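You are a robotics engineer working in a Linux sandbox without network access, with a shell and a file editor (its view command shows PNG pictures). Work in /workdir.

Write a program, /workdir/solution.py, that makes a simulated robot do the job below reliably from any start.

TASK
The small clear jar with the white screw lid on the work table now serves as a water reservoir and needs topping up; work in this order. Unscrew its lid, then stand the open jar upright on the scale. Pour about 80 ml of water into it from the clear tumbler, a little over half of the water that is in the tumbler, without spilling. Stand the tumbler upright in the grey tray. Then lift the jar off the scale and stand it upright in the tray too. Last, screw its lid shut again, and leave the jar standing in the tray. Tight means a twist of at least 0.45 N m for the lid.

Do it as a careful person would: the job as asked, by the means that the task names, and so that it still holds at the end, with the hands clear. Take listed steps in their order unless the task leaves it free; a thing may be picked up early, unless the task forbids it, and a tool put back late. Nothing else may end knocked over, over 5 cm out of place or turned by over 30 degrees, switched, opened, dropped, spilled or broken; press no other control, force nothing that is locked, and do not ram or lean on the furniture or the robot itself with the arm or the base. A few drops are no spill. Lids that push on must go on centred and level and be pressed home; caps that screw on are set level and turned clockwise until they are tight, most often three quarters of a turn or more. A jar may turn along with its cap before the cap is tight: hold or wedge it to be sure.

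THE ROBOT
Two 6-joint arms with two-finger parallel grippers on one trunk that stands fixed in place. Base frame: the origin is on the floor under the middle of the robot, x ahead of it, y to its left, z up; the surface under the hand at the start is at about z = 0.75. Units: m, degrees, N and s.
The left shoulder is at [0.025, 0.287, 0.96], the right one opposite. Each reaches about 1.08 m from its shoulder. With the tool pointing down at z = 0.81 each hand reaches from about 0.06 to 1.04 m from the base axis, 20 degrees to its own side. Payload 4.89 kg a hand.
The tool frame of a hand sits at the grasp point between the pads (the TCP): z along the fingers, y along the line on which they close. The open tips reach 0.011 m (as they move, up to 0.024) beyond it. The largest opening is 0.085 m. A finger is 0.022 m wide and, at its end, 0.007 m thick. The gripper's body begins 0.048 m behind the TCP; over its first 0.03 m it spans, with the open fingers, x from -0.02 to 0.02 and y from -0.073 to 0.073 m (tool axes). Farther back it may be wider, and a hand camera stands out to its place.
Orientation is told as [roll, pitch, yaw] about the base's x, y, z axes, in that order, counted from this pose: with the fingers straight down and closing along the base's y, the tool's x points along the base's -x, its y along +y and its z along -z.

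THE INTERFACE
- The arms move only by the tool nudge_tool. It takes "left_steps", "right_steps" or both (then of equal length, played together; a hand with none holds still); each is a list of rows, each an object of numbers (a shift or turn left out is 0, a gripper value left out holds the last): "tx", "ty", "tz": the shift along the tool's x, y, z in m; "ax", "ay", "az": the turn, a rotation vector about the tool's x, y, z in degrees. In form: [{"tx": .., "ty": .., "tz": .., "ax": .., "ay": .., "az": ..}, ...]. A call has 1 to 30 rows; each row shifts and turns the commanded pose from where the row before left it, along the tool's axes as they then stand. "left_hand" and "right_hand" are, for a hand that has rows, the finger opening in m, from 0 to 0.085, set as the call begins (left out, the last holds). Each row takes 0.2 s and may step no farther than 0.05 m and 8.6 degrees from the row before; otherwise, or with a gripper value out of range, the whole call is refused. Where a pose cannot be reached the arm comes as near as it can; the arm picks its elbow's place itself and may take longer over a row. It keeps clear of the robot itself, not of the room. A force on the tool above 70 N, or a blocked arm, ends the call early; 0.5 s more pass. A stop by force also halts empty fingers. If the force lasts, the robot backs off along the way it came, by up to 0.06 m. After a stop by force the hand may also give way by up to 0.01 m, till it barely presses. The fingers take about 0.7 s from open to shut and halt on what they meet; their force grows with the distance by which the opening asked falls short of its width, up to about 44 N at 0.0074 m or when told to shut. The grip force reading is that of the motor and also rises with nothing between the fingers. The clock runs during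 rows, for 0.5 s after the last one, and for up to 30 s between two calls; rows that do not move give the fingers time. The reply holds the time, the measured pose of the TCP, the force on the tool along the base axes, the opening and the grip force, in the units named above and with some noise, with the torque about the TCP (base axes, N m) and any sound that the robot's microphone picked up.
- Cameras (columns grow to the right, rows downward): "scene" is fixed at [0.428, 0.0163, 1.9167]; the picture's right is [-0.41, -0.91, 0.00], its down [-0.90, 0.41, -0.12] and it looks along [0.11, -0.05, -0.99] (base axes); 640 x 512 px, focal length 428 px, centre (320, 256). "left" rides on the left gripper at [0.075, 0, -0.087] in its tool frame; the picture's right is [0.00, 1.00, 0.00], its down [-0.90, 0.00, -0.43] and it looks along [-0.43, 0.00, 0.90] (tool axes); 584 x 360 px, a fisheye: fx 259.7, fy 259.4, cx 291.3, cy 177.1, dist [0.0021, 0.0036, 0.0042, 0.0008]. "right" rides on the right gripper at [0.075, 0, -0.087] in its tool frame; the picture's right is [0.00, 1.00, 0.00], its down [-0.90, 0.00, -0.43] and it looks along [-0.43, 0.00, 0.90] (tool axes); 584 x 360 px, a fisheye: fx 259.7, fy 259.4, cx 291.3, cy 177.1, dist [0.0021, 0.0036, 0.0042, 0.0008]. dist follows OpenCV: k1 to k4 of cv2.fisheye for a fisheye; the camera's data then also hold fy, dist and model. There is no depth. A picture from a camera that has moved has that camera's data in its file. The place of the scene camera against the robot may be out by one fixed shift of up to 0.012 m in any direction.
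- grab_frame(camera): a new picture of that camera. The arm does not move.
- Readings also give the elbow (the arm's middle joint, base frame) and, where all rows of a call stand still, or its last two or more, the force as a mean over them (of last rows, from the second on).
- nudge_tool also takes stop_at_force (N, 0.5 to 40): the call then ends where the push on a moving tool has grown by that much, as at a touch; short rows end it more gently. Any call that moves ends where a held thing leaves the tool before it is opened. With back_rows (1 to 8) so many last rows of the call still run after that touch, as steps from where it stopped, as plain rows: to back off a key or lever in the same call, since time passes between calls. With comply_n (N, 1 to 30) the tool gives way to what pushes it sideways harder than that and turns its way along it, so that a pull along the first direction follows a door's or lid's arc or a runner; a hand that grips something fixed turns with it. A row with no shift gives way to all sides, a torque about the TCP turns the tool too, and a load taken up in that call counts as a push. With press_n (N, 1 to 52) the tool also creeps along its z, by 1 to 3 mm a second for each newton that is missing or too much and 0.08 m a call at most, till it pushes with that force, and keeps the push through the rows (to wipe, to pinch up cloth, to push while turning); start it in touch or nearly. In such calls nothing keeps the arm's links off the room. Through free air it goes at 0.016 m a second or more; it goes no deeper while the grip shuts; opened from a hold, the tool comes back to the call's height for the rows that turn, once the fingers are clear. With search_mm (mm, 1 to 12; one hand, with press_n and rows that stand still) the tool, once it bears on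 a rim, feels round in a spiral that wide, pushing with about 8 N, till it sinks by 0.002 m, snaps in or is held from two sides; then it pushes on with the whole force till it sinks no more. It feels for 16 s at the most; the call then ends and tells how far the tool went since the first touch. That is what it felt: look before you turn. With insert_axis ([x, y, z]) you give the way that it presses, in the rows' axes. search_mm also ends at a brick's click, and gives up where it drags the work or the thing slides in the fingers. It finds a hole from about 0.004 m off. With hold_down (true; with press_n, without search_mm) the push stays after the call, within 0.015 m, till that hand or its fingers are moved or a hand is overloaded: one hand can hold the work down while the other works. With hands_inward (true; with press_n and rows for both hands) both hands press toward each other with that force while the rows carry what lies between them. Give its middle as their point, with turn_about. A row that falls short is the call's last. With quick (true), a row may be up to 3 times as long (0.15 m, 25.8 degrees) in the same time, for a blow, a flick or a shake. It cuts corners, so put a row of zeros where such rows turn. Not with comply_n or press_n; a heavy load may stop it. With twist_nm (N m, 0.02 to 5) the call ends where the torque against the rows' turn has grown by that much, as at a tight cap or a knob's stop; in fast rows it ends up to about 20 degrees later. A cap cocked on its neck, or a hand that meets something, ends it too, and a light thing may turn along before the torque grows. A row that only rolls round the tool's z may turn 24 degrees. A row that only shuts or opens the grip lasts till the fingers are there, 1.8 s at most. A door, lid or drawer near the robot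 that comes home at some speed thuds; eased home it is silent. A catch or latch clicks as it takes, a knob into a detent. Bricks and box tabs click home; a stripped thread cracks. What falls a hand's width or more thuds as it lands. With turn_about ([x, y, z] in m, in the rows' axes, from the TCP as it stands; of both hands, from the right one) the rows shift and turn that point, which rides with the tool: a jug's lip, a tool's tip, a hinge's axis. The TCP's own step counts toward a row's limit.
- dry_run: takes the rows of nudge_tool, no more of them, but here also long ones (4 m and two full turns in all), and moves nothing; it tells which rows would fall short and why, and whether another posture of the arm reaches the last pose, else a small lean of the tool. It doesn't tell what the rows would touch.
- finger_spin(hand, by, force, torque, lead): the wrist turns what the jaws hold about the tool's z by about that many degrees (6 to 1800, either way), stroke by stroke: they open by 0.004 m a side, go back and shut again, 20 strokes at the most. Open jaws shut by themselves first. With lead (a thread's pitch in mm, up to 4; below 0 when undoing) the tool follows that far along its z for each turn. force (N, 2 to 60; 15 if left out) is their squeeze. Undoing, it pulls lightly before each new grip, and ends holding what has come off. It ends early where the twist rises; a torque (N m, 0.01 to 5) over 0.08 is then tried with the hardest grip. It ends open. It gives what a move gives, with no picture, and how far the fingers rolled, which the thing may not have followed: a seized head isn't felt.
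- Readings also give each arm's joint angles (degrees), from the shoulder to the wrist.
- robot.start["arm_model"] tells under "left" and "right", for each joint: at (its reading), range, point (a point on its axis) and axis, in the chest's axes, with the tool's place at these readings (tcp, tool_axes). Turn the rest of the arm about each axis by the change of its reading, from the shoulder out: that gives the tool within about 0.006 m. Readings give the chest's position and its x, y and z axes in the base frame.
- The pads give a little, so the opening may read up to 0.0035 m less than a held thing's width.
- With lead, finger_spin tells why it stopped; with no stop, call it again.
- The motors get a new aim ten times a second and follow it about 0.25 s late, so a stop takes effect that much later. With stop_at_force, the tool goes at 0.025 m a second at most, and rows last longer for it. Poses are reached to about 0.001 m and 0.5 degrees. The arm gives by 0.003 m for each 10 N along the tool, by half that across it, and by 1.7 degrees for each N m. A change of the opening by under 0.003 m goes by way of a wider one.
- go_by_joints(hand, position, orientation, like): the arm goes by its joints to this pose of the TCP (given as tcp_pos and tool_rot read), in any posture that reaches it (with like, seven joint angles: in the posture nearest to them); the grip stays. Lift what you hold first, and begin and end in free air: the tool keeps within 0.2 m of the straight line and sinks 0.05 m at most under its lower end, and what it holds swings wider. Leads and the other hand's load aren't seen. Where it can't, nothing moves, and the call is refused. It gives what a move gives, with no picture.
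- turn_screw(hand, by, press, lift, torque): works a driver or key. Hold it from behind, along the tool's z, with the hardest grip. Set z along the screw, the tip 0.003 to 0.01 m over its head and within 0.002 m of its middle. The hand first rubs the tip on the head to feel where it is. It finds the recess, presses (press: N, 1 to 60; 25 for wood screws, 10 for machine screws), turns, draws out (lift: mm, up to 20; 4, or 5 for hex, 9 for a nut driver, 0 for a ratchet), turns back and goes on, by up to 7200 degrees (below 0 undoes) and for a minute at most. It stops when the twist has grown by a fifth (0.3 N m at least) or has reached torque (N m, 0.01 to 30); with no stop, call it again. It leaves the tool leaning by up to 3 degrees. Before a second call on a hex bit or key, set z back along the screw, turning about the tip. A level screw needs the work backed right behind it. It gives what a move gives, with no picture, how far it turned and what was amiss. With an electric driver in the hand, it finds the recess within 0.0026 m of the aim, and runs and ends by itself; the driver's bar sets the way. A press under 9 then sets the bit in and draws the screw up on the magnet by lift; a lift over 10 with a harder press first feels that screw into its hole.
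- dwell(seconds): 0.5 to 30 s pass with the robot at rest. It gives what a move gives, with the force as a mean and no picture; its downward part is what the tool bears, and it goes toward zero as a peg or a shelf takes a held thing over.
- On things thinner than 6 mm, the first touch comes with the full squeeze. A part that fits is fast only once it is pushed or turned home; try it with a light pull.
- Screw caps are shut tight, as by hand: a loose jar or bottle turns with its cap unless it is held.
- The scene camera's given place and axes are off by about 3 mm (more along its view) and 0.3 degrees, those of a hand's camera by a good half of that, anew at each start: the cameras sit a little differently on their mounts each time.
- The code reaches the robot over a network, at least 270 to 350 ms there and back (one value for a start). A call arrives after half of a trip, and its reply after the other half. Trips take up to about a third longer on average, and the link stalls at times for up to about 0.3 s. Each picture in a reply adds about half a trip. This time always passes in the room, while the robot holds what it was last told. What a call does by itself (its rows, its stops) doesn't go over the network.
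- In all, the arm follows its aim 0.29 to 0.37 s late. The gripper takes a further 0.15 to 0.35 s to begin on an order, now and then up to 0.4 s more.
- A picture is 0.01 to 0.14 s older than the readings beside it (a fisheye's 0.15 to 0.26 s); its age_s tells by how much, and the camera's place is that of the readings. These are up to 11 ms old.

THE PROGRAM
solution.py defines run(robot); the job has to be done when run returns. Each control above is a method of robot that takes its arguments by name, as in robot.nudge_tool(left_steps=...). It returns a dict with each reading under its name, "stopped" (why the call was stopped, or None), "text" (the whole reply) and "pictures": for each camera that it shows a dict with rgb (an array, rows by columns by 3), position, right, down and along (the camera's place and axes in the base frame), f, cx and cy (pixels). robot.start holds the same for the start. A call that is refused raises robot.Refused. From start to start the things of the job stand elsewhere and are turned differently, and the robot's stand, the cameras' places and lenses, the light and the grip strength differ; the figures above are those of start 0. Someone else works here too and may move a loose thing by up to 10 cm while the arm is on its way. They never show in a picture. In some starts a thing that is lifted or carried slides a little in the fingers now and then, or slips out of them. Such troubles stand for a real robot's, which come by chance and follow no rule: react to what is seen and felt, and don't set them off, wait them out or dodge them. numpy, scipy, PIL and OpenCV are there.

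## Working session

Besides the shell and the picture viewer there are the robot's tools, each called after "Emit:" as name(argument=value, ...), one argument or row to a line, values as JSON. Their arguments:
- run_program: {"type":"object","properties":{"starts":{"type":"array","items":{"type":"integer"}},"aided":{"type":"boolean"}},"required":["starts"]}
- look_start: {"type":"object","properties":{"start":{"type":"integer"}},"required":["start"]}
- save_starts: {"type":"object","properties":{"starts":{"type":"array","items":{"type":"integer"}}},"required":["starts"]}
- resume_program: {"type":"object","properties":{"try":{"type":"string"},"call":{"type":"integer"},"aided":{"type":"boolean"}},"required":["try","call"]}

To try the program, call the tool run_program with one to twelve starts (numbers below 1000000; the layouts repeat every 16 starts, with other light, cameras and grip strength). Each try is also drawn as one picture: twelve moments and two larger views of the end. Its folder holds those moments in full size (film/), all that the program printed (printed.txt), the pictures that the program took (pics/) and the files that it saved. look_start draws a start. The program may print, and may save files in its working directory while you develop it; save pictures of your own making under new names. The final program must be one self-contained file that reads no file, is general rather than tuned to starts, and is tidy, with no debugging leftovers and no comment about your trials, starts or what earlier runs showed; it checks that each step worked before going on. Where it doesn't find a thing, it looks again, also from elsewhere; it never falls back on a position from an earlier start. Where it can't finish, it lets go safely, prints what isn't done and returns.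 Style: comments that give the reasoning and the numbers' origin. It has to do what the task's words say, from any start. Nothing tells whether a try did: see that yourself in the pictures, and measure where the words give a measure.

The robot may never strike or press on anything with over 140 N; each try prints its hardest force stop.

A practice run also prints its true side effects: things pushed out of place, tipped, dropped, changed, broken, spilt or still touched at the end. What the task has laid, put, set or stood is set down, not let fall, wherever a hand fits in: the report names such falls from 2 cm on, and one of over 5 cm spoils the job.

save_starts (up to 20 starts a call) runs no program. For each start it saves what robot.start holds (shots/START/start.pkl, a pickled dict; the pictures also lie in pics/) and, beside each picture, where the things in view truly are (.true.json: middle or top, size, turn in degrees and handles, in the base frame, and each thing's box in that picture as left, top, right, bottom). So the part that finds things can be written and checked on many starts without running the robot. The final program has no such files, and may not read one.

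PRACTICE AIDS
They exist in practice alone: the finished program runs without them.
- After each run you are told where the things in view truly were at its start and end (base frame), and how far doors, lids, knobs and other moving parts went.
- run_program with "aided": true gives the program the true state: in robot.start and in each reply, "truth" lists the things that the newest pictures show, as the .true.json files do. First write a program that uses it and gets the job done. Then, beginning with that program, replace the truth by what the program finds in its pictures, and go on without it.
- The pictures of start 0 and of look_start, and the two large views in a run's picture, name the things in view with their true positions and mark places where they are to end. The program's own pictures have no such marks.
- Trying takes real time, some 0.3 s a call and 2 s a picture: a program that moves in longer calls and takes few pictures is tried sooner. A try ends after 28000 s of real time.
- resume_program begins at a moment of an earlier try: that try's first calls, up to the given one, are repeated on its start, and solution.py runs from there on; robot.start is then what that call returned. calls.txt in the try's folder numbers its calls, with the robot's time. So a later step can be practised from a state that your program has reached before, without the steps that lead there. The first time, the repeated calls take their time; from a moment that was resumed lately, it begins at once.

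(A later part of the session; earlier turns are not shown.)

```bash
cd /workdir; cat src/35_models.py src/40_hands.py
```

```text
# The edges that each thing shows, measured in close pictures; heights count from its foot.
LID_EDGES = np.vstack([arc(0.0303, 0.0155, 28), arc(0.0305, 0.0, 8, 150), walls((0.0307, 0.004), (0.0307, 0.012), 2)])
LID_TOP = np.vstack([arc(0.02, 0.0155, 8), arc(0.008, 0.0155, 4)])
ON_JAR = np.array([0, LID_SHUT, 0, 0, 0])
BODY_EDGES = [walls((0.0361, 0.012), (0.0361, 0.085), 7), arc(0.034, 0.004, 5, 140),
              arc(0.0362, 0.0505, 5, 140), arc(0.032, 0.0937, 4, 140)]                     # the label's two edges
BEAD_EDGES = [arc(0.029, 0.1034, 24, thickness=s * 0.00145) for s in (1, -1)]              # the ring under the thread
RIM_EDGES = [arc(TUMBLER_R, 0.0914, 20, thickness=s * 0.0008) for s in (1, -1)]
GLASS_EDGES = [walls((0.0362, 0.008), (0.0394, 0.08), 7), arc(0.0363, 0.003, 6, 140)]
LID = Round(LID_R, LID_H, 0.2, [LID_EDGES], "blank", LID_TOP)
HELD_LID = Round(LID_R, LID_H, 0.25, [LID_EDGES])                                          # the hand shades its top
FALLEN_LID = Round(LID_R, LID_H, 0.2, [LID_EDGES], "pale", LID_TOP)                        # either way up
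LID_INSIDE = Round(LID_R, LID_H, 0.25, [arc(0.028, LID_H, 24)])                            # shows if it is upside down
SHUT_JAR = Round(JAR_R, LID_SHUT + LID_H, 0.18, BODY_EDGES + [LID_EDGES + ON_JAR], "blank", LID_TOP + ON_JAR)
OPEN_JAR = Round(JAR_R, JAR_H, 0.25, BODY_EDGES + BEAD_EDGES)
TUMBLER = Round(TUMBLER_R, TUMBLER_H, 0.18, RIM_EDGES + GLASS_EDGES, "dark line", arc(TUMBLER_R, 0.0914, 20))
DISPLAY = Flat([rectangle(DISPLAY_HALF, SCALE_TOP, 10)])
SCALE = Flat([rectangle(SCALE_HALF, SCALE_TOP, 8), rectangle(DISPLAY_HALF, SCALE_TOP, 2, DISPLAY_X)])
TRAY = Flat([rectangle(TRAY_HALF, TRAY_RIM, 7), rectangle(TRAY_HALF - 0.003, TRAY_FLOOR, 4)],
            "grey", rectangle(TRAY_HALF / 2, TRAY_FLOOR, 3))

# The edges of the open fingers that a hand's own camera sees, in the tool frame.
FINGER_EDGES = np.vstack([edge for s in (1, -1) for edge in (
    line([0.011, s * 0.0445, -0.022], [0.011, s * 0.0445, 0.004], 6),
    line([0.011, s * 0.04975, -0.022], [0.011, s * 0.04975, 0.004], 6),
    line([-0.011, s * 0.0432, -0.02], [-0.011, s * 0.0432, 0.003], 6),
    line([0.008, s * 0.0425, 0.0096], [-0.008, s * 0.0425, 0.0096], 6),
    line([0.011, s * 0.0435, 0.0078], [0.011, s * 0.0485, 0.0078], 4))])

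# The display's digits at 1 mm a character, averaged from close pictures of it.
FONT = """
....++++.......+++.......+++++......+++++.........+++....++++++++.....++++.....++++++++....+++++......+++++...
..+#####+.....+###+....++#####+....#######+......+###+..+#######+...+######...+########+..+######+...+#####+..
.+##+++##+..+#####+....+##++###+..+##++####......####+..+##+...+....###++##+...+++++###+.+##+.+###..+##+++##+.
.+##...+##..+++###+...+##+...##+..+#+...###.....+####+..+##........+##...+++........+##..###...+##+.##+...+##.
.##+...+##.....+##+.....+....###........+##....+#####+..+##........##+.............+##+..###...+##+.##+...+##+
.##+...+##+....+##+.........+##+.......+##+....##++##+..+###+#++...##+++++.........###...+##+..##+.+##+...+##+
+##+...+##+....+##+.........###+.....+###+....+#+.+##+..########+..########+......+##+....+######...###...+##+
.##+...+##+....+##+.......+###+......+###+...+#+..+##+..+##+++###+.###+++###......##+.....+######+..+###++###+
.##+...+##+....+##+......+###+........++##+..##+..+##+........+##+.###...+##+....+##+....+##+..###...+#######+
.##+...+##+....+##+.....+###+...........+##++###++####+........###.##+...+##+....###....+##+...+##+....++.+##+
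.###...+##.....+##+....+##+.......++....+##+###########.......+##+.##+...+##+...+##+....+##+...+###.......+##.
.+##+..###.....+##+....###+......+###...+##+.+++++###+..+##+..+##+.+##+..+##+...+##+.....##+...+##+.+#+...##+.
..###+###+..+++####++.+####+++++..+########.......+##+..+###+###+...###+###+....+##+.....+##+++###..+###+###+.
..+#####+...+########++#########+..+######+.......+##+...+#####+....+#####+.....+##+......+######+...+#####+..
....+++......+++++++...+++..+++......+++............+......+++.........+++.......++.........+++........+++....
"""
DIGITS = np.hsplit(np.array([[".+#".index(c) for c in row] for row in FONT.split()], float), 10)


def camera_mount(picture, p, R):
    """Where a hand's camera truly sits, in the tool frame, from how it sees its own open fingers. The given place
    is off by up to 4 mm, and the lid has to meet the neck within about 1 mm."""
    view = View(picture)
    points, tangents = p + FINGER_EDGES[:, :3] @ R.T, FINGER_EDGES[:, 3:] @ R.T

    def rate(errors, blur):
        return view.agreement(points - (errors @ R.T)[:, None], tangents, 0.0, blur).mean(1)
    score, error = search(view, rate, [(-0.006, 0.006)] * 3, (0.001,) * 3, p, 3)[0]
    return (view.eye - p) @ R + (error if score > 0.45 else 0)


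def locate(find, views, ranges, step, enough, allowed):
    """The pose of a thing that may be hidden in some of the views, or None. find is its model's search. One view's
    best guesses are tried in all of them, and the two best scores must add up to enough. The scene camera, which
    comes first, is up to 0.016 off, so a hand's camera gives the pose if it sees the thing nearly as well."""
    for first in views:
        found = []
        for guess in [pose for _, pose in find(first, ranges, step) if allowed(pose)][:3]:
            scores, poses = zip(*[find(view, near(guess, 0.016), 0.004)[0] for view in views])
            found.append((sum(sorted(scores)[-2:]), poses[np.argmax((scores[0] - 0.1,) + scores[1:])]))
        score, pose = max(found, key=lambda f: f[0], default=(0, None))
        if score > enough:
            return pose
    return None


def bare_spots(views, spots):
    """Those spots round which some view shows nothing but table, out to 0.06."""
    disc = np.array([r * heading(a) for r in (0.012, 0.024, 0.036, 0.048, 0.06) for a in range(0, 360, 10)])
    points = np.c_[spots, np.full(len(spots), TABLE)][:, None] + disc
    blank = np.max([view.tone("blank", points, 0.8) for view in views], 0)
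    return spots[np.percentile(blank, 2, axis=1) > 0.6]


def read_display(view, pose):
    """The three digits in the display that lies near this pose, or None. Their cells are 11.2 mm apart."""
    score, (x, y, yaw) = DISPLAY.search(view, near(pose, 0.018), 0.003)[0]
    grey = np.float32(view.picture["rgb"].mean(2))
    cell = grid(np.linspace(0.009, -0.005, 15), np.linspace(0.005, -0.005, 11), [0.0])
    shifts = grid(np.linspace(-0.001, 0.001, 5), np.linspace(-0.001, 0.001, 5), [0.0])
    font = np.array([(d - d.mean()).ravel() / norm(d - d.mean()) for d in DIGITS])
    number = 0
    for middle in (0.0201, 0.0089, -0.0023):
        points = at((x, y), SCALE_TOP) + (cell + shifts[:, None] + [0, middle, 0]) @ turn(UP, yaw).T
        ink = -cv2.remap(grey, *map(np.float32, view.pixels(points)), cv2.INTER_LINEAR)
        ink -= ink.mean(1, keepdims=True)
        likeness = (ink @ font.T / (np.linalg.norm(ink, axis=1, keepdims=True) + 1e-9)).max(0)
        if score < 0.35 or likeness.max() < 0.7:      # a display scores about 0.7, and the right digit over 0.8
            return None
        number = 10 * number + int(likeness.argmax())
    return number


# ----------------------------------------------------------------------------------------------------------------
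# Handling: finding, taking, carrying and setting down
# ----------------------------------------------------------------------------------------------------------------

CARRY = TABLE + CLUTTER + 0.008       # the height of a carried thing's foot: over the clutter and the tray's rim
BACK = 0.07                           # this far back, the fingertips are 0.025 short of a vessel


class Thing:
    """A round thing: how a hand takes it, and what is known of its place. It either stands on its foot or sits in
    the hand."""

    def __init__(self, name, model, arm, width, slants):
        self.name, self.model, self.arm, self.width = name, model, arm, width
        self.slants = slants                      # the hand's slants that can take it, the best first
        self.slant = slants[0]                    # the one that it was last taken with
        self.foot = None                          # where it stands or last stood
        self.seat = None                          # its foot and axis in the tool frame, while it is held

    def place(self):
        """Its foot and axis."""
        if self.arm.held is not self:
            return self.foot, UP
        return self.arm.p + self.arm.R @ self.seat[0], self.arm.R @ self.seat[1]

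    def balls(self, foot, axis, margin=0.0):
        return placed(upright_balls(self.model.radius, self.model.height), foot, upright(axis).T, margin)

    def has_slid(self, by=0.012):
        """Whether it is held too far from its proper grip to be worked with."""
        return norm(self.grip_point(self.place()[0], self.arm.R) - self.arm.p) > by

    def carried_to(self, foot, R):
        """The pose of the hand, with axes as near to R as can be, that has the held thing upright at foot."""
        R = upright(R @ self.seat[1]) @ R
        return foot - R @ self.seat[0], R


class Vessel(Thing):
    """It is taken from the side. holds gives, for each dip of the hand, the TCP's height over the vessel's foot and
    how far it stops short of the axis, which keeps the palm off the vessel."""
    flipped, azimuths, axes = True, range(-120, 121, 3), staticmethod(from_side)

    def __init__(self, name, model, arm, width, holds):
        super().__init__(name, model, arm, width, list(holds))
        self.holds = holds

    def grip_point(self, foot, R):
        height, short = self.holds[min(self.holds, key=lambda dip: abs(dip - dip_of(R)))]
        return foot + height * UP - short * heading(bearing(R[:, 2]))

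    def approach(self, R):
        back = -BACK * heading(bearing(R[:, 2]))
        return [back + 0.1 * UP, back + 0.015 * UP, np.zeros(3)]


class Lid(Thing):
    """It is taken from above; where the arm is at its full stretch, the hand leans away from the robot."""
    flipped, azimuths, axes = False, range(-115, 65, 5), staticmethod(from_above)

    def grip_point(self, foot, R):
        """The lowest corner of the fingertips, 0.011 off their middle, ends 2.5 mm over the lid's lower edge."""
        return foot + (0.0025 - tip_reach(self.width) * R[2, 2] + 0.011 * abs(R[2, 0])) * UP

    def approach(self, R):
        return [0.1 * UP, 0.03 * UP, np.zeros(3)]


class Hands:
    """What the two arms can do with the things on the table, and what is known of where these are."""

    def __init__(self, robot):
        self.robot = robot
        readings = dict(robot.start)
        self.left, self.right = self.arms = [Arm(robot, readings, side) for side in ("left", "right")]
        # The jar is held on its label, and level, which keeps the hand's camera out of the way of the work on the
        # lid. The tumbler is held low, so that the fingers clear the jar's mouth, and with enough dip for the wrist
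        # to clear the table. The steeper holds are for a vessel that stands close to the robot.
        self.jar = Vessel("jar", SHUT_JAR, self.right, 0.0716, {1: (0.078, 0.006), 7: (0.078, 0.006), 50: (0.088, 0.005)})
        self.tumbler = Vessel("tumbler", TUMBLER, self.left, 0.0763, {16: (0.052, 0.003), 45: (0.068, 0.005)})
        self.lid = Lid("lid", LID, self.left, 0.0607, (0, 15, 25, 35))
        self.flats = {}                           # (x, y, yaw) of SCALE and TRAY

    # ---- what is where ----

    def loose(self, without=None):
        """The things whose own place is known; a lid that is on the jar has none."""
        return [t for t in (self.jar, self.tumbler, self.lid) if t is not without and t.place()[0] is not None]

    def on(self, flat, x, y, z):
        """A point given in the axes of the scale or the tray."""
        pose = self.flats[flat]
        return at(pose, z) + turn(UP, pose[2]) @ [x, y, 0.0]

    def floor(self, xy):
        """For each place, the height of what a thing stands on there."""
        z = np.full(len(xy), TABLE)
        for flat, half, height in ((SCALE, SCALE_HALF, SCALE_TOP), (TRAY, TRAY_HALF, TRAY_FLOOR)):
            local = (xy - self.flats[flat][:2]) @ turn(UP, self.flats[flat][2])[:2, :2]
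            z[(np.abs(local) < half).all(1)] = height
        return z

    def footing(self, xy):
        return at(xy, self.floor(np.array([xy[:2]]))[0])

    def vacant(self, xy, without=None):
        """One round thing fits another's model fairly well, so no find may overlap a known thing."""
        return all(norm(xy - t.place()[0][:2]) > 0.055 or t.place()[0][2] > TABLE + 0.1 for t in self.loose(without))

    def scene(self):
        return View(self.robot.grab_frame(camera="scene")["pictures"]["scene"])

    def hunt(self, name, find, ranges, step, enough, allowed, views=None):
        """Search with all cameras; if that fails, move the empty hands and search again."""
        for where in (None, (0.5, 0.4), (0.45, 0.2), (0.65, 0.25)):
            for arm in self.arms:
                if where and not arm.held:
                    p = at(where, 1.12) * arm.mirror * [1, -1, 1]
                    self.travel(arm, p, from_side(25 * arm.mirror[1], 40) if arm.flipped else from_above(0))
            pose = locate(find, views or [self.scene()] + [arm.look() for arm in self.arms], ranges, step, enough, allowed)
            if pose is not None:
                return pose
            views = None
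        raise Trouble(f"the {name} is not to be seen standing on the table")

    def hunt_for(self, thing, ranges, views=None):
        xy = self.hunt(thing.name, partial(thing.model.search, floor=self.floor), ranges, 0.005,
                       2.8 * thing.model.sure, partial(self.vacant, without=thing), views)
        thing.foot = self.footing(xy)

    def sight(self, thing, view):
        """Find a standing thing in a close picture, up to 0.12 from where it was, and tell if it is there. A chance
        fit just where it was is unlikely, so there a fainter outline will do, as in the shadow of the hand."""
        fits = [(score / 0.6 if norm(xy - thing.foot[:2]) < 0.004 else score, xy)
                for reach, step in ((0.008, 0.002), (0.12, 0.003))
                for score, xy in thing.model.search(view, near(thing.foot[:2], reach), step, self.floor)[:3]]
        score, xy = max((f for f in fits if self.vacant(f[1], thing)), key=lambda f: f[0], default=(0, None))
        if score > thing.model.sure:
            thing.foot = self.footing(xy)
        return score > thing.model.sure

    def check_scene(self):
        """Someone may have moved a thing since it was last seen. Believe so where the scene camera shows it clearly
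        better elsewhere; its error of up to 0.016 is put right by a close look when the hand gets there."""
        view = self.scene()

        def moved(find, pose, step, sure):
            here = max((score for score, fit in find(view, near(pose, 0.016), 0.004) if norm((fit - pose)[:2]) < 0.02),
                       default=0)
            score, there = find(view, near(pose[:2], 0.12) + near(pose, 0.05)[2:], step)[0]
            return there if score > max(sure, here + 0.12) else None
        for flat, pose in self.flats.items():
            there = moved(flat.search, pose, 0.012, 0.33)
            self.flats[flat] = pose if there is None else there
        for thing in self.loose():
            if thing.arm.held is not thing:
                there = moved(partial(thing.model.search, floor=self.floor), thing.foot[:2], 0.005, 1.5 * thing.model.sure)
                if there is not None and self.vacant(there, thing):
                    thing.foot = self.footing(there)

    def check_seat(self, thing):
        """See how the thing sits in the fingers now, and tell if it could be seen."""
        arm, model = thing.arm, HELD_LID if thing is self.lid else thing.model
        score, foot, axis = model.search_held(arm.look(), *thing.place(), arm.p, arm.R)
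        if score < 0.7 * model.sure:
            return False
        # The fit's own scatter is 2 degrees for the glass, so a smaller lean is none.
        top, known = foot + model.height * axis, thing.place()[1]
        axis = known if norm(axis - known) < np.radians(4) else axis
        thing.seat = (top - model.height * axis - arm.p) @ arm.R, axis @ arm.R
        return True

    def stands(self, thing):
        """Whether a thing that is still in the fingers would stay standing without them."""
        foot, axis = thing.place()
        under = self.floor(np.array([foot + 0.02 * heading(a) for a in range(0, 360, 45)])[:, :2])
        return bool((np.abs(under - foot[2]) < 0.008).all()) and axis[2] > np.cos(np.radians(12))

    # ---- planning ----

    def tall(self, arm, without=None):
        """What an arm should stay well away from, as balls with a margin: the other arm and the round things."""
        other = self.left if arm is self.right else self.right
        return np.vstack([placed(other.present_shape(), np.zeros(3), margin=0.009)]
                         + [t.balls(*t.place(), 0.003 if t is self.lid else 0.008)
                            for t in self.loose(without) if t is not arm.held])

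    def low(self):
        """What it may pass closely over: the scale and the tray's rim."""
        if len(self.flats) < 2:
            return np.array([[0, 0, 0, 0.0]])
        top = grid(*[np.arange(0.01 - half, half - 0.009, 0.018) for half in SCALE_HALF], [SCALE_TOP - 0.011], [0.013])
        x, y = TRAY_HALF - 0.003
        corners = np.array([[x, y, 1], [x, -y, 1], [-x, -y, 1], [-x, y, 1]]) * [1, 1, TRAY_RIM - 0.003]
        rim = np.vstack([rod(corners[k - 1], corners[k], 0.005, 22) for k in range(4)])
        return np.vstack([placed(balls, at(self.flats[flat], 0), turn(UP, self.flats[flat][2]))
                          for flat, balls in ((SCALE, top), (TRAY, rim))])

    def way(self, arm, p, R, without=None):
        """The lowest and straightest clear way up, across and down to a pose, or None. A load goes round what is in
        its way rather than over it, so that it would not fall far."""
        obstacles, here, axes = np.vstack([self.tall(arm, without), self.low()]), arm.p, arm.R
        load = placed(arm.held.balls(*arm.held.place()), -here @ axes, axes.T) if arm.held else np.zeros((0, 4))

        def room(p, R):
            shape = arm.shape(p, R, arm.width, bend=3)
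            return -1.0 if shape is None else gap(np.vstack([shape, placed(load, p, R)]), obstacles)

        def clear(path, least):
            return all(room(*path(s)) > least for s in np.linspace(0, 1, 1 + pieces(path, 0.015, 5))[1:])

        def lowest(p, R):
            """The TCP's height at which hand and load are over the clutter."""
            balls = placed(np.vstack([hand_balls(arm.width), load]), p, R)
            return p[2] + CARRY - (balls[:, 2] - balls[:, 3]).min()
        heights = np.arange(max(lowest(here, axes), lowest(p, R)), 1.3, 0.04)
        bulges = (0, 0.05, -0.05, 0.1, -0.1, 0.15, -0.15, 0.2, -0.2) if arm.held else (0, 0.1, -0.1)
        # Both ends may lie within a margin, as where a thing stands; the way must not go deeper into it.
        at_start, at_end = (np.clip(room(*pose), -0.01, 0) - 0.001 for pose in ((here, axes), (p, R)))
        climbing_cost = 10 if arm.held else 1
        for z, bulge in sorted(product(heights, bulges), key=lambda way: climbing_cost * way[0] + abs(way[1])):
            a, b = at(here, max(z, here[2])), at(p, max(z, p[2]))
            up, across, down = straight(here, axes, a, axes), arm.swing(a, axes, b, R, bulge), straight(b, R, p, R)
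            if clear(across, 0) and clear(up, at_start) and clear(down, at_end):
                return up, across, down
        return None

    def grips(self, thing, foot, slant, azimuths=None):
        """The hand's axes that can take or leave a thing at foot. First come those with most room round the hand
        and in the elbow, and with the wrist farthest from its singular line."""
        arm, tall, low = thing.arm, self.tall(thing.arm, thing), self.low()
        rated = []
        for R in (thing.axes(azimuth, slant) for azimuth in azimuths or thing.azimuths):
            points = [thing.grip_point(foot, R) + shift for shift in [0.04 * UP] + thing.approach(R)]
            shapes = list(takewhile(lambda shape: shape is not None, (arm.shape(p, R) for p in points)))
            if len(shapes) < len(points):
                continue
            room, joints = gap(np.vstack(shapes), tall), np.array([arm.solve(p, R, arm.flipped)[0] for p in points])
            if room > 0 and gap(np.vstack(shapes), low) > 0:
                rated.append((1000 * min(room, 0.03) + min(160 - joints[:, 2].max(), joints[:, 2].min(), 30)
                              - 0.15 * abs(abs(joints[-1, 4]) - 90) - 0.02 * abs(joints[-1, 5]), R))
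        return [R for _, R in sorted(rated, key=lambda grip: -grip[0])]

    def best_grip(self, thing, foot, slant=None):
        return next(iter(self.grips(thing, foot, thing.slant if slant is None else slant)), None)

    # ---- moves ----

    def clear_way(self, arm, p, R, without=None):
        way = self.way(arm, p, R, without)
        if way is None:
            raise Trouble(f"the {arm.side} arm has no clear way")
        return way

    def travel(self, arm, p, R, without=None):
        stopped = arm.follow(*self.clear_way(arm, p, R, without))
        if stopped and arm.held:
            raise Slipped(arm.held)
        if stopped or norm(arm.p - p) > 0.02:
            raise Trouble(f"the {arm.side} arm was stopped on its way")

    def carry(self, thing, foot, R):
        """Bring the held thing to hang upright at foot. A vessel that slides in the fingers lands on the table while
        they still hold its top, and dragged on it would tip or push things away. So it goes low, slowly and by feel:
        the hand must bear over half of the empty jar's 1.8 N, and stops at a push that would shift the tray."""
        arm = thing.arm
        if thing is self.lid:
            return self.travel(arm, *thing.carried_to(foot, R))
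        for _ in range(8):
            up, across, down = self.clear_way(arm, *thing.carried_to(foot, R))
            arm.follow(up, step=0.015)
            if arm.load() > 1 and not arm.follow(across, down, step=0.02, stop_at_force=2) and arm.load() > 1:
                return None
            if not self.check_seat(thing) and arm.load() < 1 or self.stands(thing):
                raise Slipped(thing)
        raise Trouble(f"the {thing.name} keeps meeting something on its way")

    def make_way(self, arm):
        """Take an empty hand up and out to its own side, where it is in nobody's way."""
        p = np.array([0.62, -0.45, 1.05]) if arm.flipped else np.array([0.52, -0.47, 1.12])
        self.travel(arm, p * arm.mirror, from_side(0, 15) if arm.flipped else from_above(0))

    def take_posture(self, arm, flipped):
        """The hand swings wide as the wrist turns over, so that is done high up and out at the side."""
        if arm.flipped != flipped:
            self.make_way(arm)
            p = np.array([0.64, -0.47, 1.08]) if flipped else np.array([0.52, -0.47, 1.12])
            arm.change_posture(p * arm.mirror, from_side(0, 15) if flipped else from_above(0), flipped)

    def close_on(self, thing, foot):
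        """Shut the fingers and tell if they hold the thing. They bring it to their middle."""
        arm = thing.arm
        arm.grip(0.0)
        if abs(arm.width - thing.width) > 0.004:
            arm.grip(OPEN)
            return False
        foot = foot - arm.R[:, 1] * ((foot - arm.p) @ arm.R[:, 1])
        arm.held, thing.seat = thing, ((foot - arm.p) @ arm.R, UP @ arm.R)
        return True

    def reach_round(self, thing, R, stages):
        """Bring the open fingers round a standing thing, looking at each stage whether it is still there."""
        arm = thing.arm
        for k in stages:
            aim = thing.foot
            p = thing.grip_point(aim, R) + thing.approach(R)[k]
            if k == 0:
                self.travel(arm, p, R)
            elif k == 1:
                arm.move(p, R)
            elif norm(p - arm.p) > 0.003:
                arm.move(p, R, **(dict(step=0.005, stop_at_force=5) if thing is self.lid else dict(step=0.012)))
            seen = self.sight(thing, arm.look())
            # The open fingers have 4 mm to spare on each side of the tumbler.
            if not seen or norm(thing.foot - aim) > (0.025, 0.008, 0.003)[k]:
                if k == 2:
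                    arm.move(arm.p + thing.approach(R)[1], step=0.012)
                if not seen:
                    self.travel(arm, at(arm.p, max(arm.p[2], 1.0)), arm.R, without=thing)
                    self.hunt_for(thing, near(thing.foot[:2], 0.2))
                return False
        arm.settle(thing.grip_point(thing.foot, R), R, 0.0015)
        return True

    def choose_grip(self, thing, slants):
        for slant in slants:
            for R in self.grips(thing, thing.foot, slant)[:18:2]:
                if self.way(thing.arm, thing.grip_point(thing.foot, R) + thing.approach(R)[0], R):
                    thing.slant = slant
                    return R
        raise Trouble(f"there is no room to take the {thing.name}")

    def take(self, thing, slants=None):
        arm = thing.arm
        if arm.held is thing:
            return
        self.take_posture(arm, thing.flipped)
        for _ in range(6):
            already_round = norm(thing.grip_point(thing.foot, arm.R) - arm.p) < 0.006
            R = arm.R if already_round else self.choose_grip(thing, slants or thing.slants)
            if self.reach_round(thing, R, (2,) if already_round else (0, 1, 2)):
                if self.close_on(thing, thing.foot):
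                    return
                arm.move(arm.p + thing.approach(R)[1], step=0.012)
        raise Trouble(f"the {thing.name} could not be gripped")

    def stand(self, thing, where, R, on_arrival=None):
        """Carry the held thing to where(misses) and set it down there by feel; the fingers stay shut. on_arrival gets
        a picture taken over the place, and may correct it."""
        arm = thing.arm
        if R is None:
            raise Trouble(f"there is no room to set the {thing.name} down")
        for misses in range(4):
            self.carry(thing, at(where(misses), CARRY), R)
            if on_arrival:
                on_arrival(arm.look())
            foot = where(misses)
            arm.settle(*thing.carried_to(at(foot, CARRY), R), 0.002)
            touched = (arm.touch((foot[2] + 0.005 - thing.place()[0][2]) * UP, force=5, step=0.004)
                       or arm.touch(-0.024 * UP))
            # Met too early or too late, it has either slid in the fingers or come down on an edge.
            if abs(thing.place()[0][2] - foot[2]) > 0.004:
                self.check_seat(thing)
            if touched and self.stands(thing):
                thing.foot = self.footing(thing.place()[0])
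                return
        raise Trouble(f"the {thing.name} did not come to stand")

    def release(self, thing, leave=True):
        arm = thing.arm
        thing.foot, arm.held = self.footing(thing.place()[0]), None
        arm.grip(OPEN)
        if leave:
            arm.move(arm.p + (0.08 * UP if thing is self.lid else thing.approach(arm.R)[1]), step=0.015)
        elif norm(thing.grip_point(thing.foot, arm.R) - arm.p) > 0.004:
            arm.move(thing.grip_point(thing.foot, arm.R), step=0.012)

    def put(self, thing, where, R, on_arrival=None, leave=True):
        """Stand it there, let go and see that it does stand there. Gives that picture."""
        self.stand(thing, where, R, on_arrival)
        self.release(thing, leave)
        view = thing.arm.look()
        if not self.sight(thing, view) or thing.foot[2] != where(0)[2]:
            raise Slipped(thing)
        return view

    def lower_and_release(self, thing):
        """Whatever still hangs in the fingers is let down till it meets something, so that it does not fall."""
        arm = thing.arm
        if arm.held is thing:
            thing.foot, arm.held = thing.place()[0], None
            hand = placed(hand_balls(arm.width), arm.p, arm.R)
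            depth = min(thing.foot[2] - TABLE + 0.005, (hand[:, 2] - hand[:, 3]).min() - TABLE - 0.002)
            if arm.width > 0.01 and depth > 0:
                arm.touch(-depth * UP, step=0.003)
            self.release(thing)
```

```bash
cd /workdir; cat src/50_job.py
```

```text
# ----------------------------------------------------------------------------------------------------------------
# The job
# ----------------------------------------------------------------------------------------------------------------

WANTED, ENOUGH = 80, 72               # g of water: asked for, and within a tenth of that
BRIMMING, PER_DEGREE = 48.0, 4.8      # the tilt at which the water reaches the tumbler's lip; g for each degree more
READY = 42.0                          # the tilt at which the tumbler waits over the jar
HOVER = 0.03                          # the lid comes and goes this far over its seat, 0.021 over the neck
TIGHT = 0.7                           # N m: well over the 0.45 asked for, and no more than the lid had at first


class Job(Hands):
    """The steps. Each can be run again after a slip, and goes on from what is done by then."""

    def __init__(self, robot):
        super().__init__(robot)
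        self.bare = None                          # spots on the table with nothing on them
        self.lid_is_loose = False
        self.tare, self.brimming = None, BRIMMING

    def survey(self):
        """Each thing is sought where a hand can work with it, the scale with its display toward the robot."""
        pictures = self.robot.start["pictures"]
        views = [View(pictures["scene"])]
        for arm in self.arms:
            arm.mount = camera_mount(pictures[arm.side], arm.p, arm.R)
            views.append(View(pictures[arm.side], arm.p + arm.R @ arm.mount))
        self.bare = bare_spots(views, grid(np.arange(0.38, 0.63, 0.02), np.arange(-0.26, 0.35, 0.02)))
        ranges = [(0.5, 1.08), (-0.3, 0.35), (-90, 90)]
        tray = self.hunt("tray", TRAY.search, ranges, 0.012, 0.7, lambda pose: True, views)
        scale = self.hunt("scale", SCALE.search, ranges, 0.012, 0.7, lambda pose: norm((pose - tray)[:2]) > 0.15, views)
        self.flats = {TRAY: np.r_[tray[:2], (tray[2] + 90) % 180 - 90], SCALE: scale}
        for thing in (self.jar, self.tumbler):
            self.hunt_for(thing, [(0.32, 0.8), (-0.55, 0.4)], views)

    def spots(self, home):
        """The bare spots that are a hand's width from all that stands on the table, the nearest to home first."""
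        self.check_scene()
        feet = [at(xy, TABLE) for xy in self.bare if self.footing(xy)[2] == TABLE
                and all(norm(xy - t.place()[0][:2]) > 0.14 for t in self.loose() if t.arm.held is not t)]
        return sorted(feet, key=lambda foot: norm(foot[:2] - home))

    def take_for_work(self, thing, home, will_do):
        """Take a vessel so that will_do(foot, R). If it stands too close to the robot or to another thing for that,
        first move it to a bare spot near home."""
        self.take(thing)
        if will_do(thing.foot, thing.arm.R):
            return
        for foot in self.spots(home)[:60:3]:
            R = self.best_grip(thing, foot)
            if R is not None and any(will_do(foot, self.best_grip(thing, foot, slant)) for slant in thing.slants[:-1]):
                self.stand(thing, lambda _: foot, R)
                if thing.has_slid() or not will_do(thing.foot, thing.arm.R):
                    self.release(thing)
                    self.take(thing)
                return
        raise Trouble(f"there is no room to work with the {thing.name}")

    # ---- the lid ----

    def strokes(self, foot, obstacles):
        """How the left hand can turn the lid of a jar at foot: the lean and the two end azimuths of its longest
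        stroke, a degree of lean counting as 0.7 of stroke. The stroke's length comes first in the result."""
        best = -np.inf, None
        for lean in self.lid.slants:
            first = None
            for azimuth in Lid.azimuths:
                R = from_above(azimuth, lean)
                p = self.lid.grip_point(foot + LID_LOOSE * UP, R)
                shape, lifted = self.left.shape(p, R, 0.074, bend=16), self.left.shape(p + HOVER * UP, R, bend=5)
                free = shape is not None and lifted is not None and gap(shape, obstacles) > 0
                first = None if not free else azimuth if first is None else first
                if first is not None and azimuth - first >= 30 and azimuth - first - 0.7 * lean > best[0]:
                    best = azimuth - first - 0.7 * lean, (lean, first, azimuth)
        return best

    def strokes_if(self, foot, R):
        """The same, were the right hand to hold the jar at foot with the axes R."""
        shape = None if R is None else self.right.shape(self.jar.grip_point(foot, R), R, self.jar.width)
        if shape is None:
            return -np.inf, None
        return self.strokes(foot, np.vstack([placed(shape, np.zeros(3), margin=0.009),
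                                             self.tumbler.balls(*self.tumbler.place(), 0.008)]))

    def planned_strokes(self):
        plan = self.strokes(self.jar.place()[0], self.tall(self.left, self.jar))[1]
        if plan is None:
            raise Trouble("the left hand has no room to turn the lid")
        return plan

    def grip_lid(self, bottom, R):
        """Shut the left hand, which is open round the lid or over it, on the lid that is on the jar."""
        p = self.lid.grip_point(bottom, R)
        if norm(p - self.left.p) > 0.005:
            self.left.move(p, R, step=0.012)
        self.left.settle(p, R)
        if not self.close_on(self.lid, bottom):
            raise Slipped(self.lid)

    def next_stroke(self, azimuth, lean):
        """Let go of the lid, swing round it to this azimuth and take it again."""
        bottom, self.left.held = self.lid.place()[0], None
        self.left.grip(0.073)
        p, R = self.left.p, self.left.R
        back = azimuth - self.azimuth()
        self.left.follow(lambda s: (p, turn(UP, s * back) @ R), spin=8.4)
        self.grip_lid(at(self.jar.place()[0], bottom[2]), from_above(azimuth, lean))

    def azimuth(self):
        """That of the left hand while it works from above."""
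        return (bearing(self.left.R[:, 1]) + 120) % 360 - 210

    def lid_on_jar(self):
        """Where the right hand's camera sees the lid's lower edge on the jar, or None if the jar is open. The lid
        scores over 0.4, the bare neck under 0.15."""
        view, top = self.right.look(), self.jar.place()[0] + 0.112 * UP
        ranges = near(top[:2], 0.012) + [(top[2] - 0.009, top[2] + 0.009)]
        score, bottom = search(view, partial(LID.rate, view), ranges, (0.0015,) * 3, top)[0]
        return bottom if score > 0.22 else None

    def reach_for_lid(self, bottom, R):
        self.lid.foot = None
        self.travel(self.left, self.lid.grip_point(bottom, R) + HOVER * UP, R)
        self.grip_lid(bottom, R)

    def undo(self, lean, low, high):
        """Turn the held lid anticlockwise till a light pull takes it off the held jar."""
        left, turned = self.left, 0
        # The thread is three quarters of a turn long; three turns allow for fingers that slide on the lid.
        while turned < 1080:
            self.lid_is_loose |= turned > 300
            if self.lid_is_loose:
                before = left.p
                if not left.touch(0.008 * UP, force=7, step=0.002):
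                    left.move(before + HOVER * UP, step=0.008)
                    return
                left.move(before)
            if self.azimuth() > low + 5:
                self.next_stroke(low, lean)
            # It breaks away within 15 degrees, and is given time for that.
            gently = 0 if turned else 15
            left.follow(left.screw(self.jar.place()[0], gently), spin=2.5)
            left.follow(left.screw(self.jar.place()[0], high - low - gently), spin=8.4)
            turned += high - low
        raise Trouble("the lid does not come off")

    def lay_lid_aside(self):
        """On a bare spot on the left, out of the way of the right arm."""
        plans = ((foot, self.best_grip(self.lid, foot)) for foot in self.spots((0.48, 0.2)))
        foot, R = next((plan for plan in plans if plan[1] is not None), (None, None))
        self.put(self.lid, lambda _: foot, R)

    def find_fallen_lid(self):
        """It may have bounced some way. It may also lie on the right hand, which lets it down by going away."""
        centre, self.lid.foot = (self.left.p if self.lid.foot is None else self.lid.foot), None
        if norm((self.right.p - self.jar.foot)[:2]) < JAR_R:
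            self.release(self.jar)
        self.make_way(self.right)
        self.hunt_for(self.lid, near(centre[:2], 0.25))

    def turn_lid_over(self):
        """The right hand takes the held lid from the side, between the left hand's fingers, and rolls over with it.
        Its last joint allows 170 degrees, so the left hand comes back leaning by the 10 that are missing."""
        left, right, lid = self.left, self.right, self.lid
        self.carry(lid, at((0.58, -0.05), TABLE + 0.16), from_above(-45))     # the right camera swings 0.1 below it
        middle, R = lid.place()[0] + LID_H / 2 * UP, from_side(45, 0)
        p, back = middle - 0.01 * R[:, 2], middle - 0.1 * R[:, 2]
        rolled, lean = turn(R[:, 2], 170) @ R, turn(R[:, 2], -10)
        again = middle + lean @ (left.p - middle), lean @ left.R
        self.travel(right, back, R)
        right.move(p, R, step=0.012)
        right.grip(0.0)
        left.held, lid.foot = None, None
        left.grip(0.075)
        left.move(left.p + 0.1 * UP)
        right.move(p, rolled)
        left.move(*again, step=0.012)
        left.grip(0.0)
        right.grip(OPEN)
        right.move(back, step=0.015)
        right.move(back, R)
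        left.held = lid
        self.make_way(right)

    def recover_lid(self):
        """Lay a fallen lid aside, right way up, and take hold of the jar again."""
        lid = self.lid
        self.find_fallen_lid()
        self.take(lid)
        view = self.left.look()
        _, foot, axis = HELD_LID.search_held(view, *lid.place(), self.left.p, self.left.R)
        if LID_INSIDE.rate(view, foot[None], 0.8, axis)[0] > LID_INSIDE.sure:
            self.turn_lid_over()
        self.lay_lid_aside()
        lid.model = LID
        self.take(self.jar)

    def open_jar(self):
        if not self.lid_is_loose:
            if self.left.p[1] < 0.3:
                self.make_way(self.left)
            self.take_for_work(self.jar, (0.55, -0.1), lambda foot, R: self.strokes_if(foot, R)[0] >= 100)
        bottom = self.lid_on_jar()
        if bottom is None and not self.lid_is_loose:
            raise Slipped(self.jar)
        if bottom is not None:
            lean, low, high = self.planned_strokes()
            self.lid.slant = lean
            self.reach_for_lid(bottom, from_above(low, lean))
            self.undo(lean, low, high)
        self.jar.model = OPEN_JAR
        if self.left.held:
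            self.lay_lid_aside()
            self.lid.model = LID
        else:
            self.find_fallen_lid()

    # ---- the water ----

    def jar_to_scale(self):
        self.take_posture(self.left, True)
        self.take(self.jar)
        pan = self.on(SCALE, PAN_X, 0, SCALE_TOP)
        self.put(self.jar, lambda _: pan, self.best_grip(self.jar, pan))

    def weigh(self):
        """Read the scale with the right hand's camera, from the right, where the left hand never comes. None if
        it can be read from none of three places."""
        pose = np.r_[self.on(SCALE, DISPLAY_X, 0, 0)[:2], self.flats[SCALE][2]]
        for azimuth, dip in ((50, 20), (35, 30), (65, 30)):
            p, R = at(pose, SCALE_TOP + 0.047) - 0.04 * heading(azimuth), from_side(azimuth, dip)
            if norm(self.right.p - p) > 0.005:
                if not self.way(self.right, p, R):
                    continue
                self.travel(self.right, p, R)
            grams = read_display(self.right.look(), pose)
            if grams is not None:
                return grams
        return None

    def pouring_pose(self, azimuth, tilt, past=-0.004, over=None):
        """The left hand's pose with the tumbler tilted, and its lip past the middle of the jar's mouth and over it.
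        It tilts 50 degrees to the right of the fingers, which keeps the wrist off the table and the camera off the
        jar. The stream carries up to 0.02 forward, so the lip stays a little short of the middle, and it is as low
        as lets the wall clear the neck by 6 mm."""
        if over is None:
            over = 0.006 + (NECK_R + past) / np.tan(np.radians(tilt))
        toward = heading(azimuth - 50)
        p, R = self.tumbler.carried_to(-TUMBLER_H * UP - TUMBLER_R * toward, from_side(azimuth, self.tumbler.slant))
        tip = turn(np.cross(UP, toward), tilt)
        return self.jar.foot + (JAR_H + over) * UP + past * toward + tip @ p, tip @ R

    def tilting(self, azimuth):
        """The path from upright beside the jar to ready over it."""
        return lambda s: self.pouring_pose(azimuth, READY * s, -0.055 + 0.051 * s ** 1.5, 0.05 - 0.018 * s ** 3)

    def dip(self, azimuth, grams):
        """Tip the tumbler and bring it back so that about grams run out. A trickle clings to the glass and a gush
        shoots past the jar, so the flow is started and cut briskly and held at about 50 g a second between: 2 degrees
        a row, with the tilt 5.7 degrees ahead of what has run out. The least that goes over cleanly is 10 g."""
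        def ramp(a, b, step):
            return np.linspace(a, b, 1 + int(np.ceil(abs(b - a) / step)))[1:]
        knee = self.brimming + 8
        peak = max(knee, self.brimming + 5.7 + grams / PER_DEGREE)
        tilts = np.r_[ramp(READY, knee, 7.5), ramp(knee, peak, 2.1), ramp(peak, READY, 8)]
        self.brimming = peak - 5.7
        self.left.play(rows_through([(self.left.p, self.left.R)] + [self.pouring_pose(azimuth, t) for t in tilts]))

    def fill(self, azimuth, grams, width):
        """Dip the tumbler, which is ready over the jar, till the scale has gained enough; it now shows grams. The
        first dip is meant to give all of it. Tells if the tumbler stayed put in the fingers, which had this width:
        it is tapered, so sliding down by 6 mm parts them by 0.5 mm."""
        for _ in range(3):
            if self.left.width > width + 0.0005:
                return False
            if self.brimming == BRIMMING:
                self.tare = grams
                self.dip(azimuth, WANTED)
            # With less than half of it in the jar the water has gone astray, and more would only follow it.
            elif None not in (grams, self.tare) and WANTED / 2 < grams - self.tare < ENOUGH:
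                self.dip(azimuth, min(WANTED - (grams - self.tare), 25))
            else:
                break
            grams = self.weigh()
        print("The scale could not be read; the water was measured by the tilt alone." if None in (grams, self.tare)
              else f"Poured {grams - self.tare} ml of {WANTED}.")
        return True

    def pour(self):
        left, tumbler = self.left, self.tumbler
        self.make_way(self.right)
        self.take_for_work(tumbler, (0.52, 0.12), lambda foot, R: R is not None and dip_of(R) < 20)
        self.check_scene()
        azimuth = next((a for a in (-35, -45, -25, -55, -15) if all(
            left.shape(*pose) is not None for pose in (self.tilting(a)(0), self.pouring_pose(a, 78)))), None)
        if azimuth is None:
            raise Trouble("the left hand cannot pour into the jar where it stands")
        beside = at(self.jar.foot - 0.14 * heading(azimuth - 50), CARRY), from_side(azimuth, tumbler.slant)
        self.carry(tumbler, *beside)
        grams = self.weigh()
        if not self.sight(self.jar, self.right.look()) or self.jar.foot[2] != SCALE_TOP:
            self.jar_to_scale()
            grams = self.weigh()
        if self.check_seat(tumbler) and not tumbler.has_slid():
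            tilting, width = self.tilting(azimuth), left.width
            try:
                left.follow(straight(left.p, left.R, *tilting(0)), tilting, step=0.015, spin=5)
                left.settle(*tilting(1), 0.0015)
                if self.fill(azimuth, grams, width):
                    return
            finally:
                left.follow(straight(left.p, left.R, *tilting(1)), lambda s: tilting(1 - s),
                            straight(*tilting(0), *tumbler.carried_to(*beside)), step=0.015, spin=5)
        # It has slid, and is put back to be taken anew: here it might come down on the edge of the scale.
        self.make_way(self.right)
        self.stand(tumbler, lambda _: tumbler.foot, self.best_grip(tumbler, tumbler.foot))
        raise Slipped(tumbler)

    # ---- the tray ----

    def sight_tray(self, view):
        """Correct its place from close by. The hand hides over half of it there, which lowers the score as much."""
        score, pose = TRAY.search(view, near(self.flats[TRAY], 0.018), 0.003)[0]
        if score > 0.15:
            self.flats[TRAY] = pose

    def in_tray(self, across, along, misses):
        """A place in the tray; each time that a vessel comes down on the rim, it lies farther in."""
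        return self.on(TRAY, across + 0.008 * misses, along - np.sign(along) * 0.005 * misses, TRAY_FLOOR)

    def seen_in_tray(self, thing):
        """Take its hand away and see from above that the tray is under it."""
        self.make_way(thing.arm)
        self.check_scene()
        return self.footing(thing.foot)[2] == TRAY_FLOOR

    def tumbler_to_tray(self):
        """It goes to the tray's left end, 0.013 from the rim, which leaves most room for the work on the jar."""
        self.take(self.tumbler)
        self.check_scene()
        where = partial(self.in_tray, -0.02, 0.072)
        self.sight_tray(self.put(self.tumbler, where, self.best_grip(self.tumbler, where(0)), self.sight_tray))
        if not self.seen_in_tray(self.tumbler):
            raise Slipped(self.tumbler)

    def jar_to_tray(self):
        """It goes along the tray's near side, 0.010 from the rim, to where the left hand gets the longest strokes.
        Only if the right arm reaches none of these places does it go closely into the corner."""
        self.take_posture(self.left, False)
        self.take(self.jar, self.jar.slants[:2])
        plans = []
        for across, along, penalty in ((-0.031, -0.035, 0), (-0.031, -0.055, 0), (-0.031, -0.075, 0),
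                                       (-0.037, -0.082, 360)):
            where = partial(self.in_tray, across, along)
            for R in self.grips(self.jar, where(0), self.jar.slant, (30, 33, 36, 40, 45)):
                plans.append((self.strokes_if(where(0), R)[0] - penalty, where, R))
        _, where, R = max(plans, key=lambda plan: plan[0], default=(0, None, None))
        self.put(self.jar, where, R, leave=False)

    def lay_lid_on(self, R):
        """Bring the held lid down over the neck. It drops on only within 1.5 mm; off that it stays on the rim,
        9 mm higher, and the hand then feels round for the neck."""
        left, lid = self.left, self.lid
        for _ in range(3):
            self.carry(lid, self.jar.place()[0] + (LID_LOOSE + HOVER) * UP, R)
            self.check_seat(lid)
            self.check_seat(self.jar)
            foot, axis = self.jar.place()
            over = lid.carried_to(foot + (JAR_H + 0.004) * axis, R)
            left.move(*over, step=0.01)
            left.settle(*over, 0.0006)
            if left.touch(-0.02 * UP, force=4):
                # Fingertips that have come to reach below the lid's edge would clamp the jar's neck as well.
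                if lid.has_slid(0.005):
                    raise Slipped(lid)
                if lid.place()[0][2] - self.jar.foot[2] > LID_LOOSE + 0.003:
                    left.play([{}], press_n=8, search_mm=4, insert_axis=(-UP @ left.R).tolist())
                if lid.place()[0][2] - self.jar.foot[2] < LID_LOOSE + 0.003:
                    return
            left.move(left.p + 0.02 * UP, step=0.008)
        raise Trouble("the lid does not go over the neck")

    def tighten(self, lean, low, high):
        """Turn the lid clockwise, briskly till the twist rises, then by degrees: from there it grows by 0.03 N m a
        degree. Tells if it got tight."""
        left, turned, near_end = self.left, 0, False
        while turned < 720:
            start, centre = self.azimuth(), self.jar.place()[0]
            if start - low < 8:
                self.next_stroke(high, lean)
                continue
            if near_end:
                left.follow(left.screw(centre, -np.clip((TIGHT + 0.05 - left.twist) / 0.04, 3, 8)), spin=3)
                if left.twist > TIGHT - 0.05:
                    return True
                near_end = left.twist > 0.1
            else:
                near_end = left.follow(left.screw(centre, low - start), spin=6, twist_nm=0.25) is not None
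            turned += max(start - self.azimuth(), 20)
        return False

    def shut_jar(self):
        """A lid that has gone on askew gets stiff while it still sits high; it is then undone and laid on anew."""
        left, lid, jar = self.left, self.lid, self.jar
        bottom = self.lid_on_jar()
        if bottom is None and lid.model is FALLEN_LID and not left.held:
            self.recover_lid()
        lean, low, high = self.planned_strokes()
        R = from_above(high, lean)
        if bottom is None:
            self.take(lid, [lean])
        self.take(jar)
        for again in range(3):
            if bottom is not None:
                self.reach_for_lid(bottom, R)
            if again:
                self.undo(lean, low, high)
            if again or bottom is None or bottom[2] - jar.foot[2] > LID_LOOSE + 0.003:
                self.lay_lid_on(R)
            tight = self.tighten(lean, low, high)
            left.held, lid.foot = None, None
            left.grip(0.076)
            left.move(left.p + HOVER * UP, step=0.012)
            self.make_way(left)
            bottom = self.lid_on_jar()
            if bottom is None:
                raise Slipped(lid)
            if tight and bottom[2] - jar.foot[2] < (LID_SHUT + LID_LOOSE) / 2:
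                jar.model = SHUT_JAR
                return
        raise Trouble("the lid does not get tight")

    def leave_jar(self):
        self.release(self.jar)
        stands = self.sight(self.jar, self.right.look())
        if not (self.seen_in_tray(self.jar) and stands):
            raise Trouble("the jar is not seen standing in the tray")

    # ---- the whole ----

    def attempt(self, step):
        for _ in range(10):
            try:
                return step()
            except Slipped as slip:
                print(f"The {slip.args[0].name} has slipped or shifted; taking it again.")
                self.lower_and_release(slip.args[0])
                if slip.args[0] is self.lid:
                    self.lid.model = FALLEN_LID
        raise Trouble("things keep slipping from the fingers")

    def run(self):
        steps = {"find the things": self.survey, "unscrew the lid": self.open_jar,
                 "stand the jar on the scale": self.jar_to_scale, "pour the water": self.pour,
                 "stand the tumbler in the tray": self.tumbler_to_tray, "stand the jar in the tray": self.jar_to_tray,
                 "screw the lid shut": self.shut_jar, "leave the jar in the tray": self.leave_jar}
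        for k, step in enumerate(steps.values()):
            try:
                self.attempt(step)
            except (Trouble, self.robot.Refused) as trouble:
                print(f"Stopped: {trouble}. Not done: {', '.join(list(steps)[k:])}.")
                for arm in self.arms:
                    if arm.held:
                        self.lower_and_release(arm.held)
                return
        print("Done.")


def run(robot):
    Job(robot).run()
```

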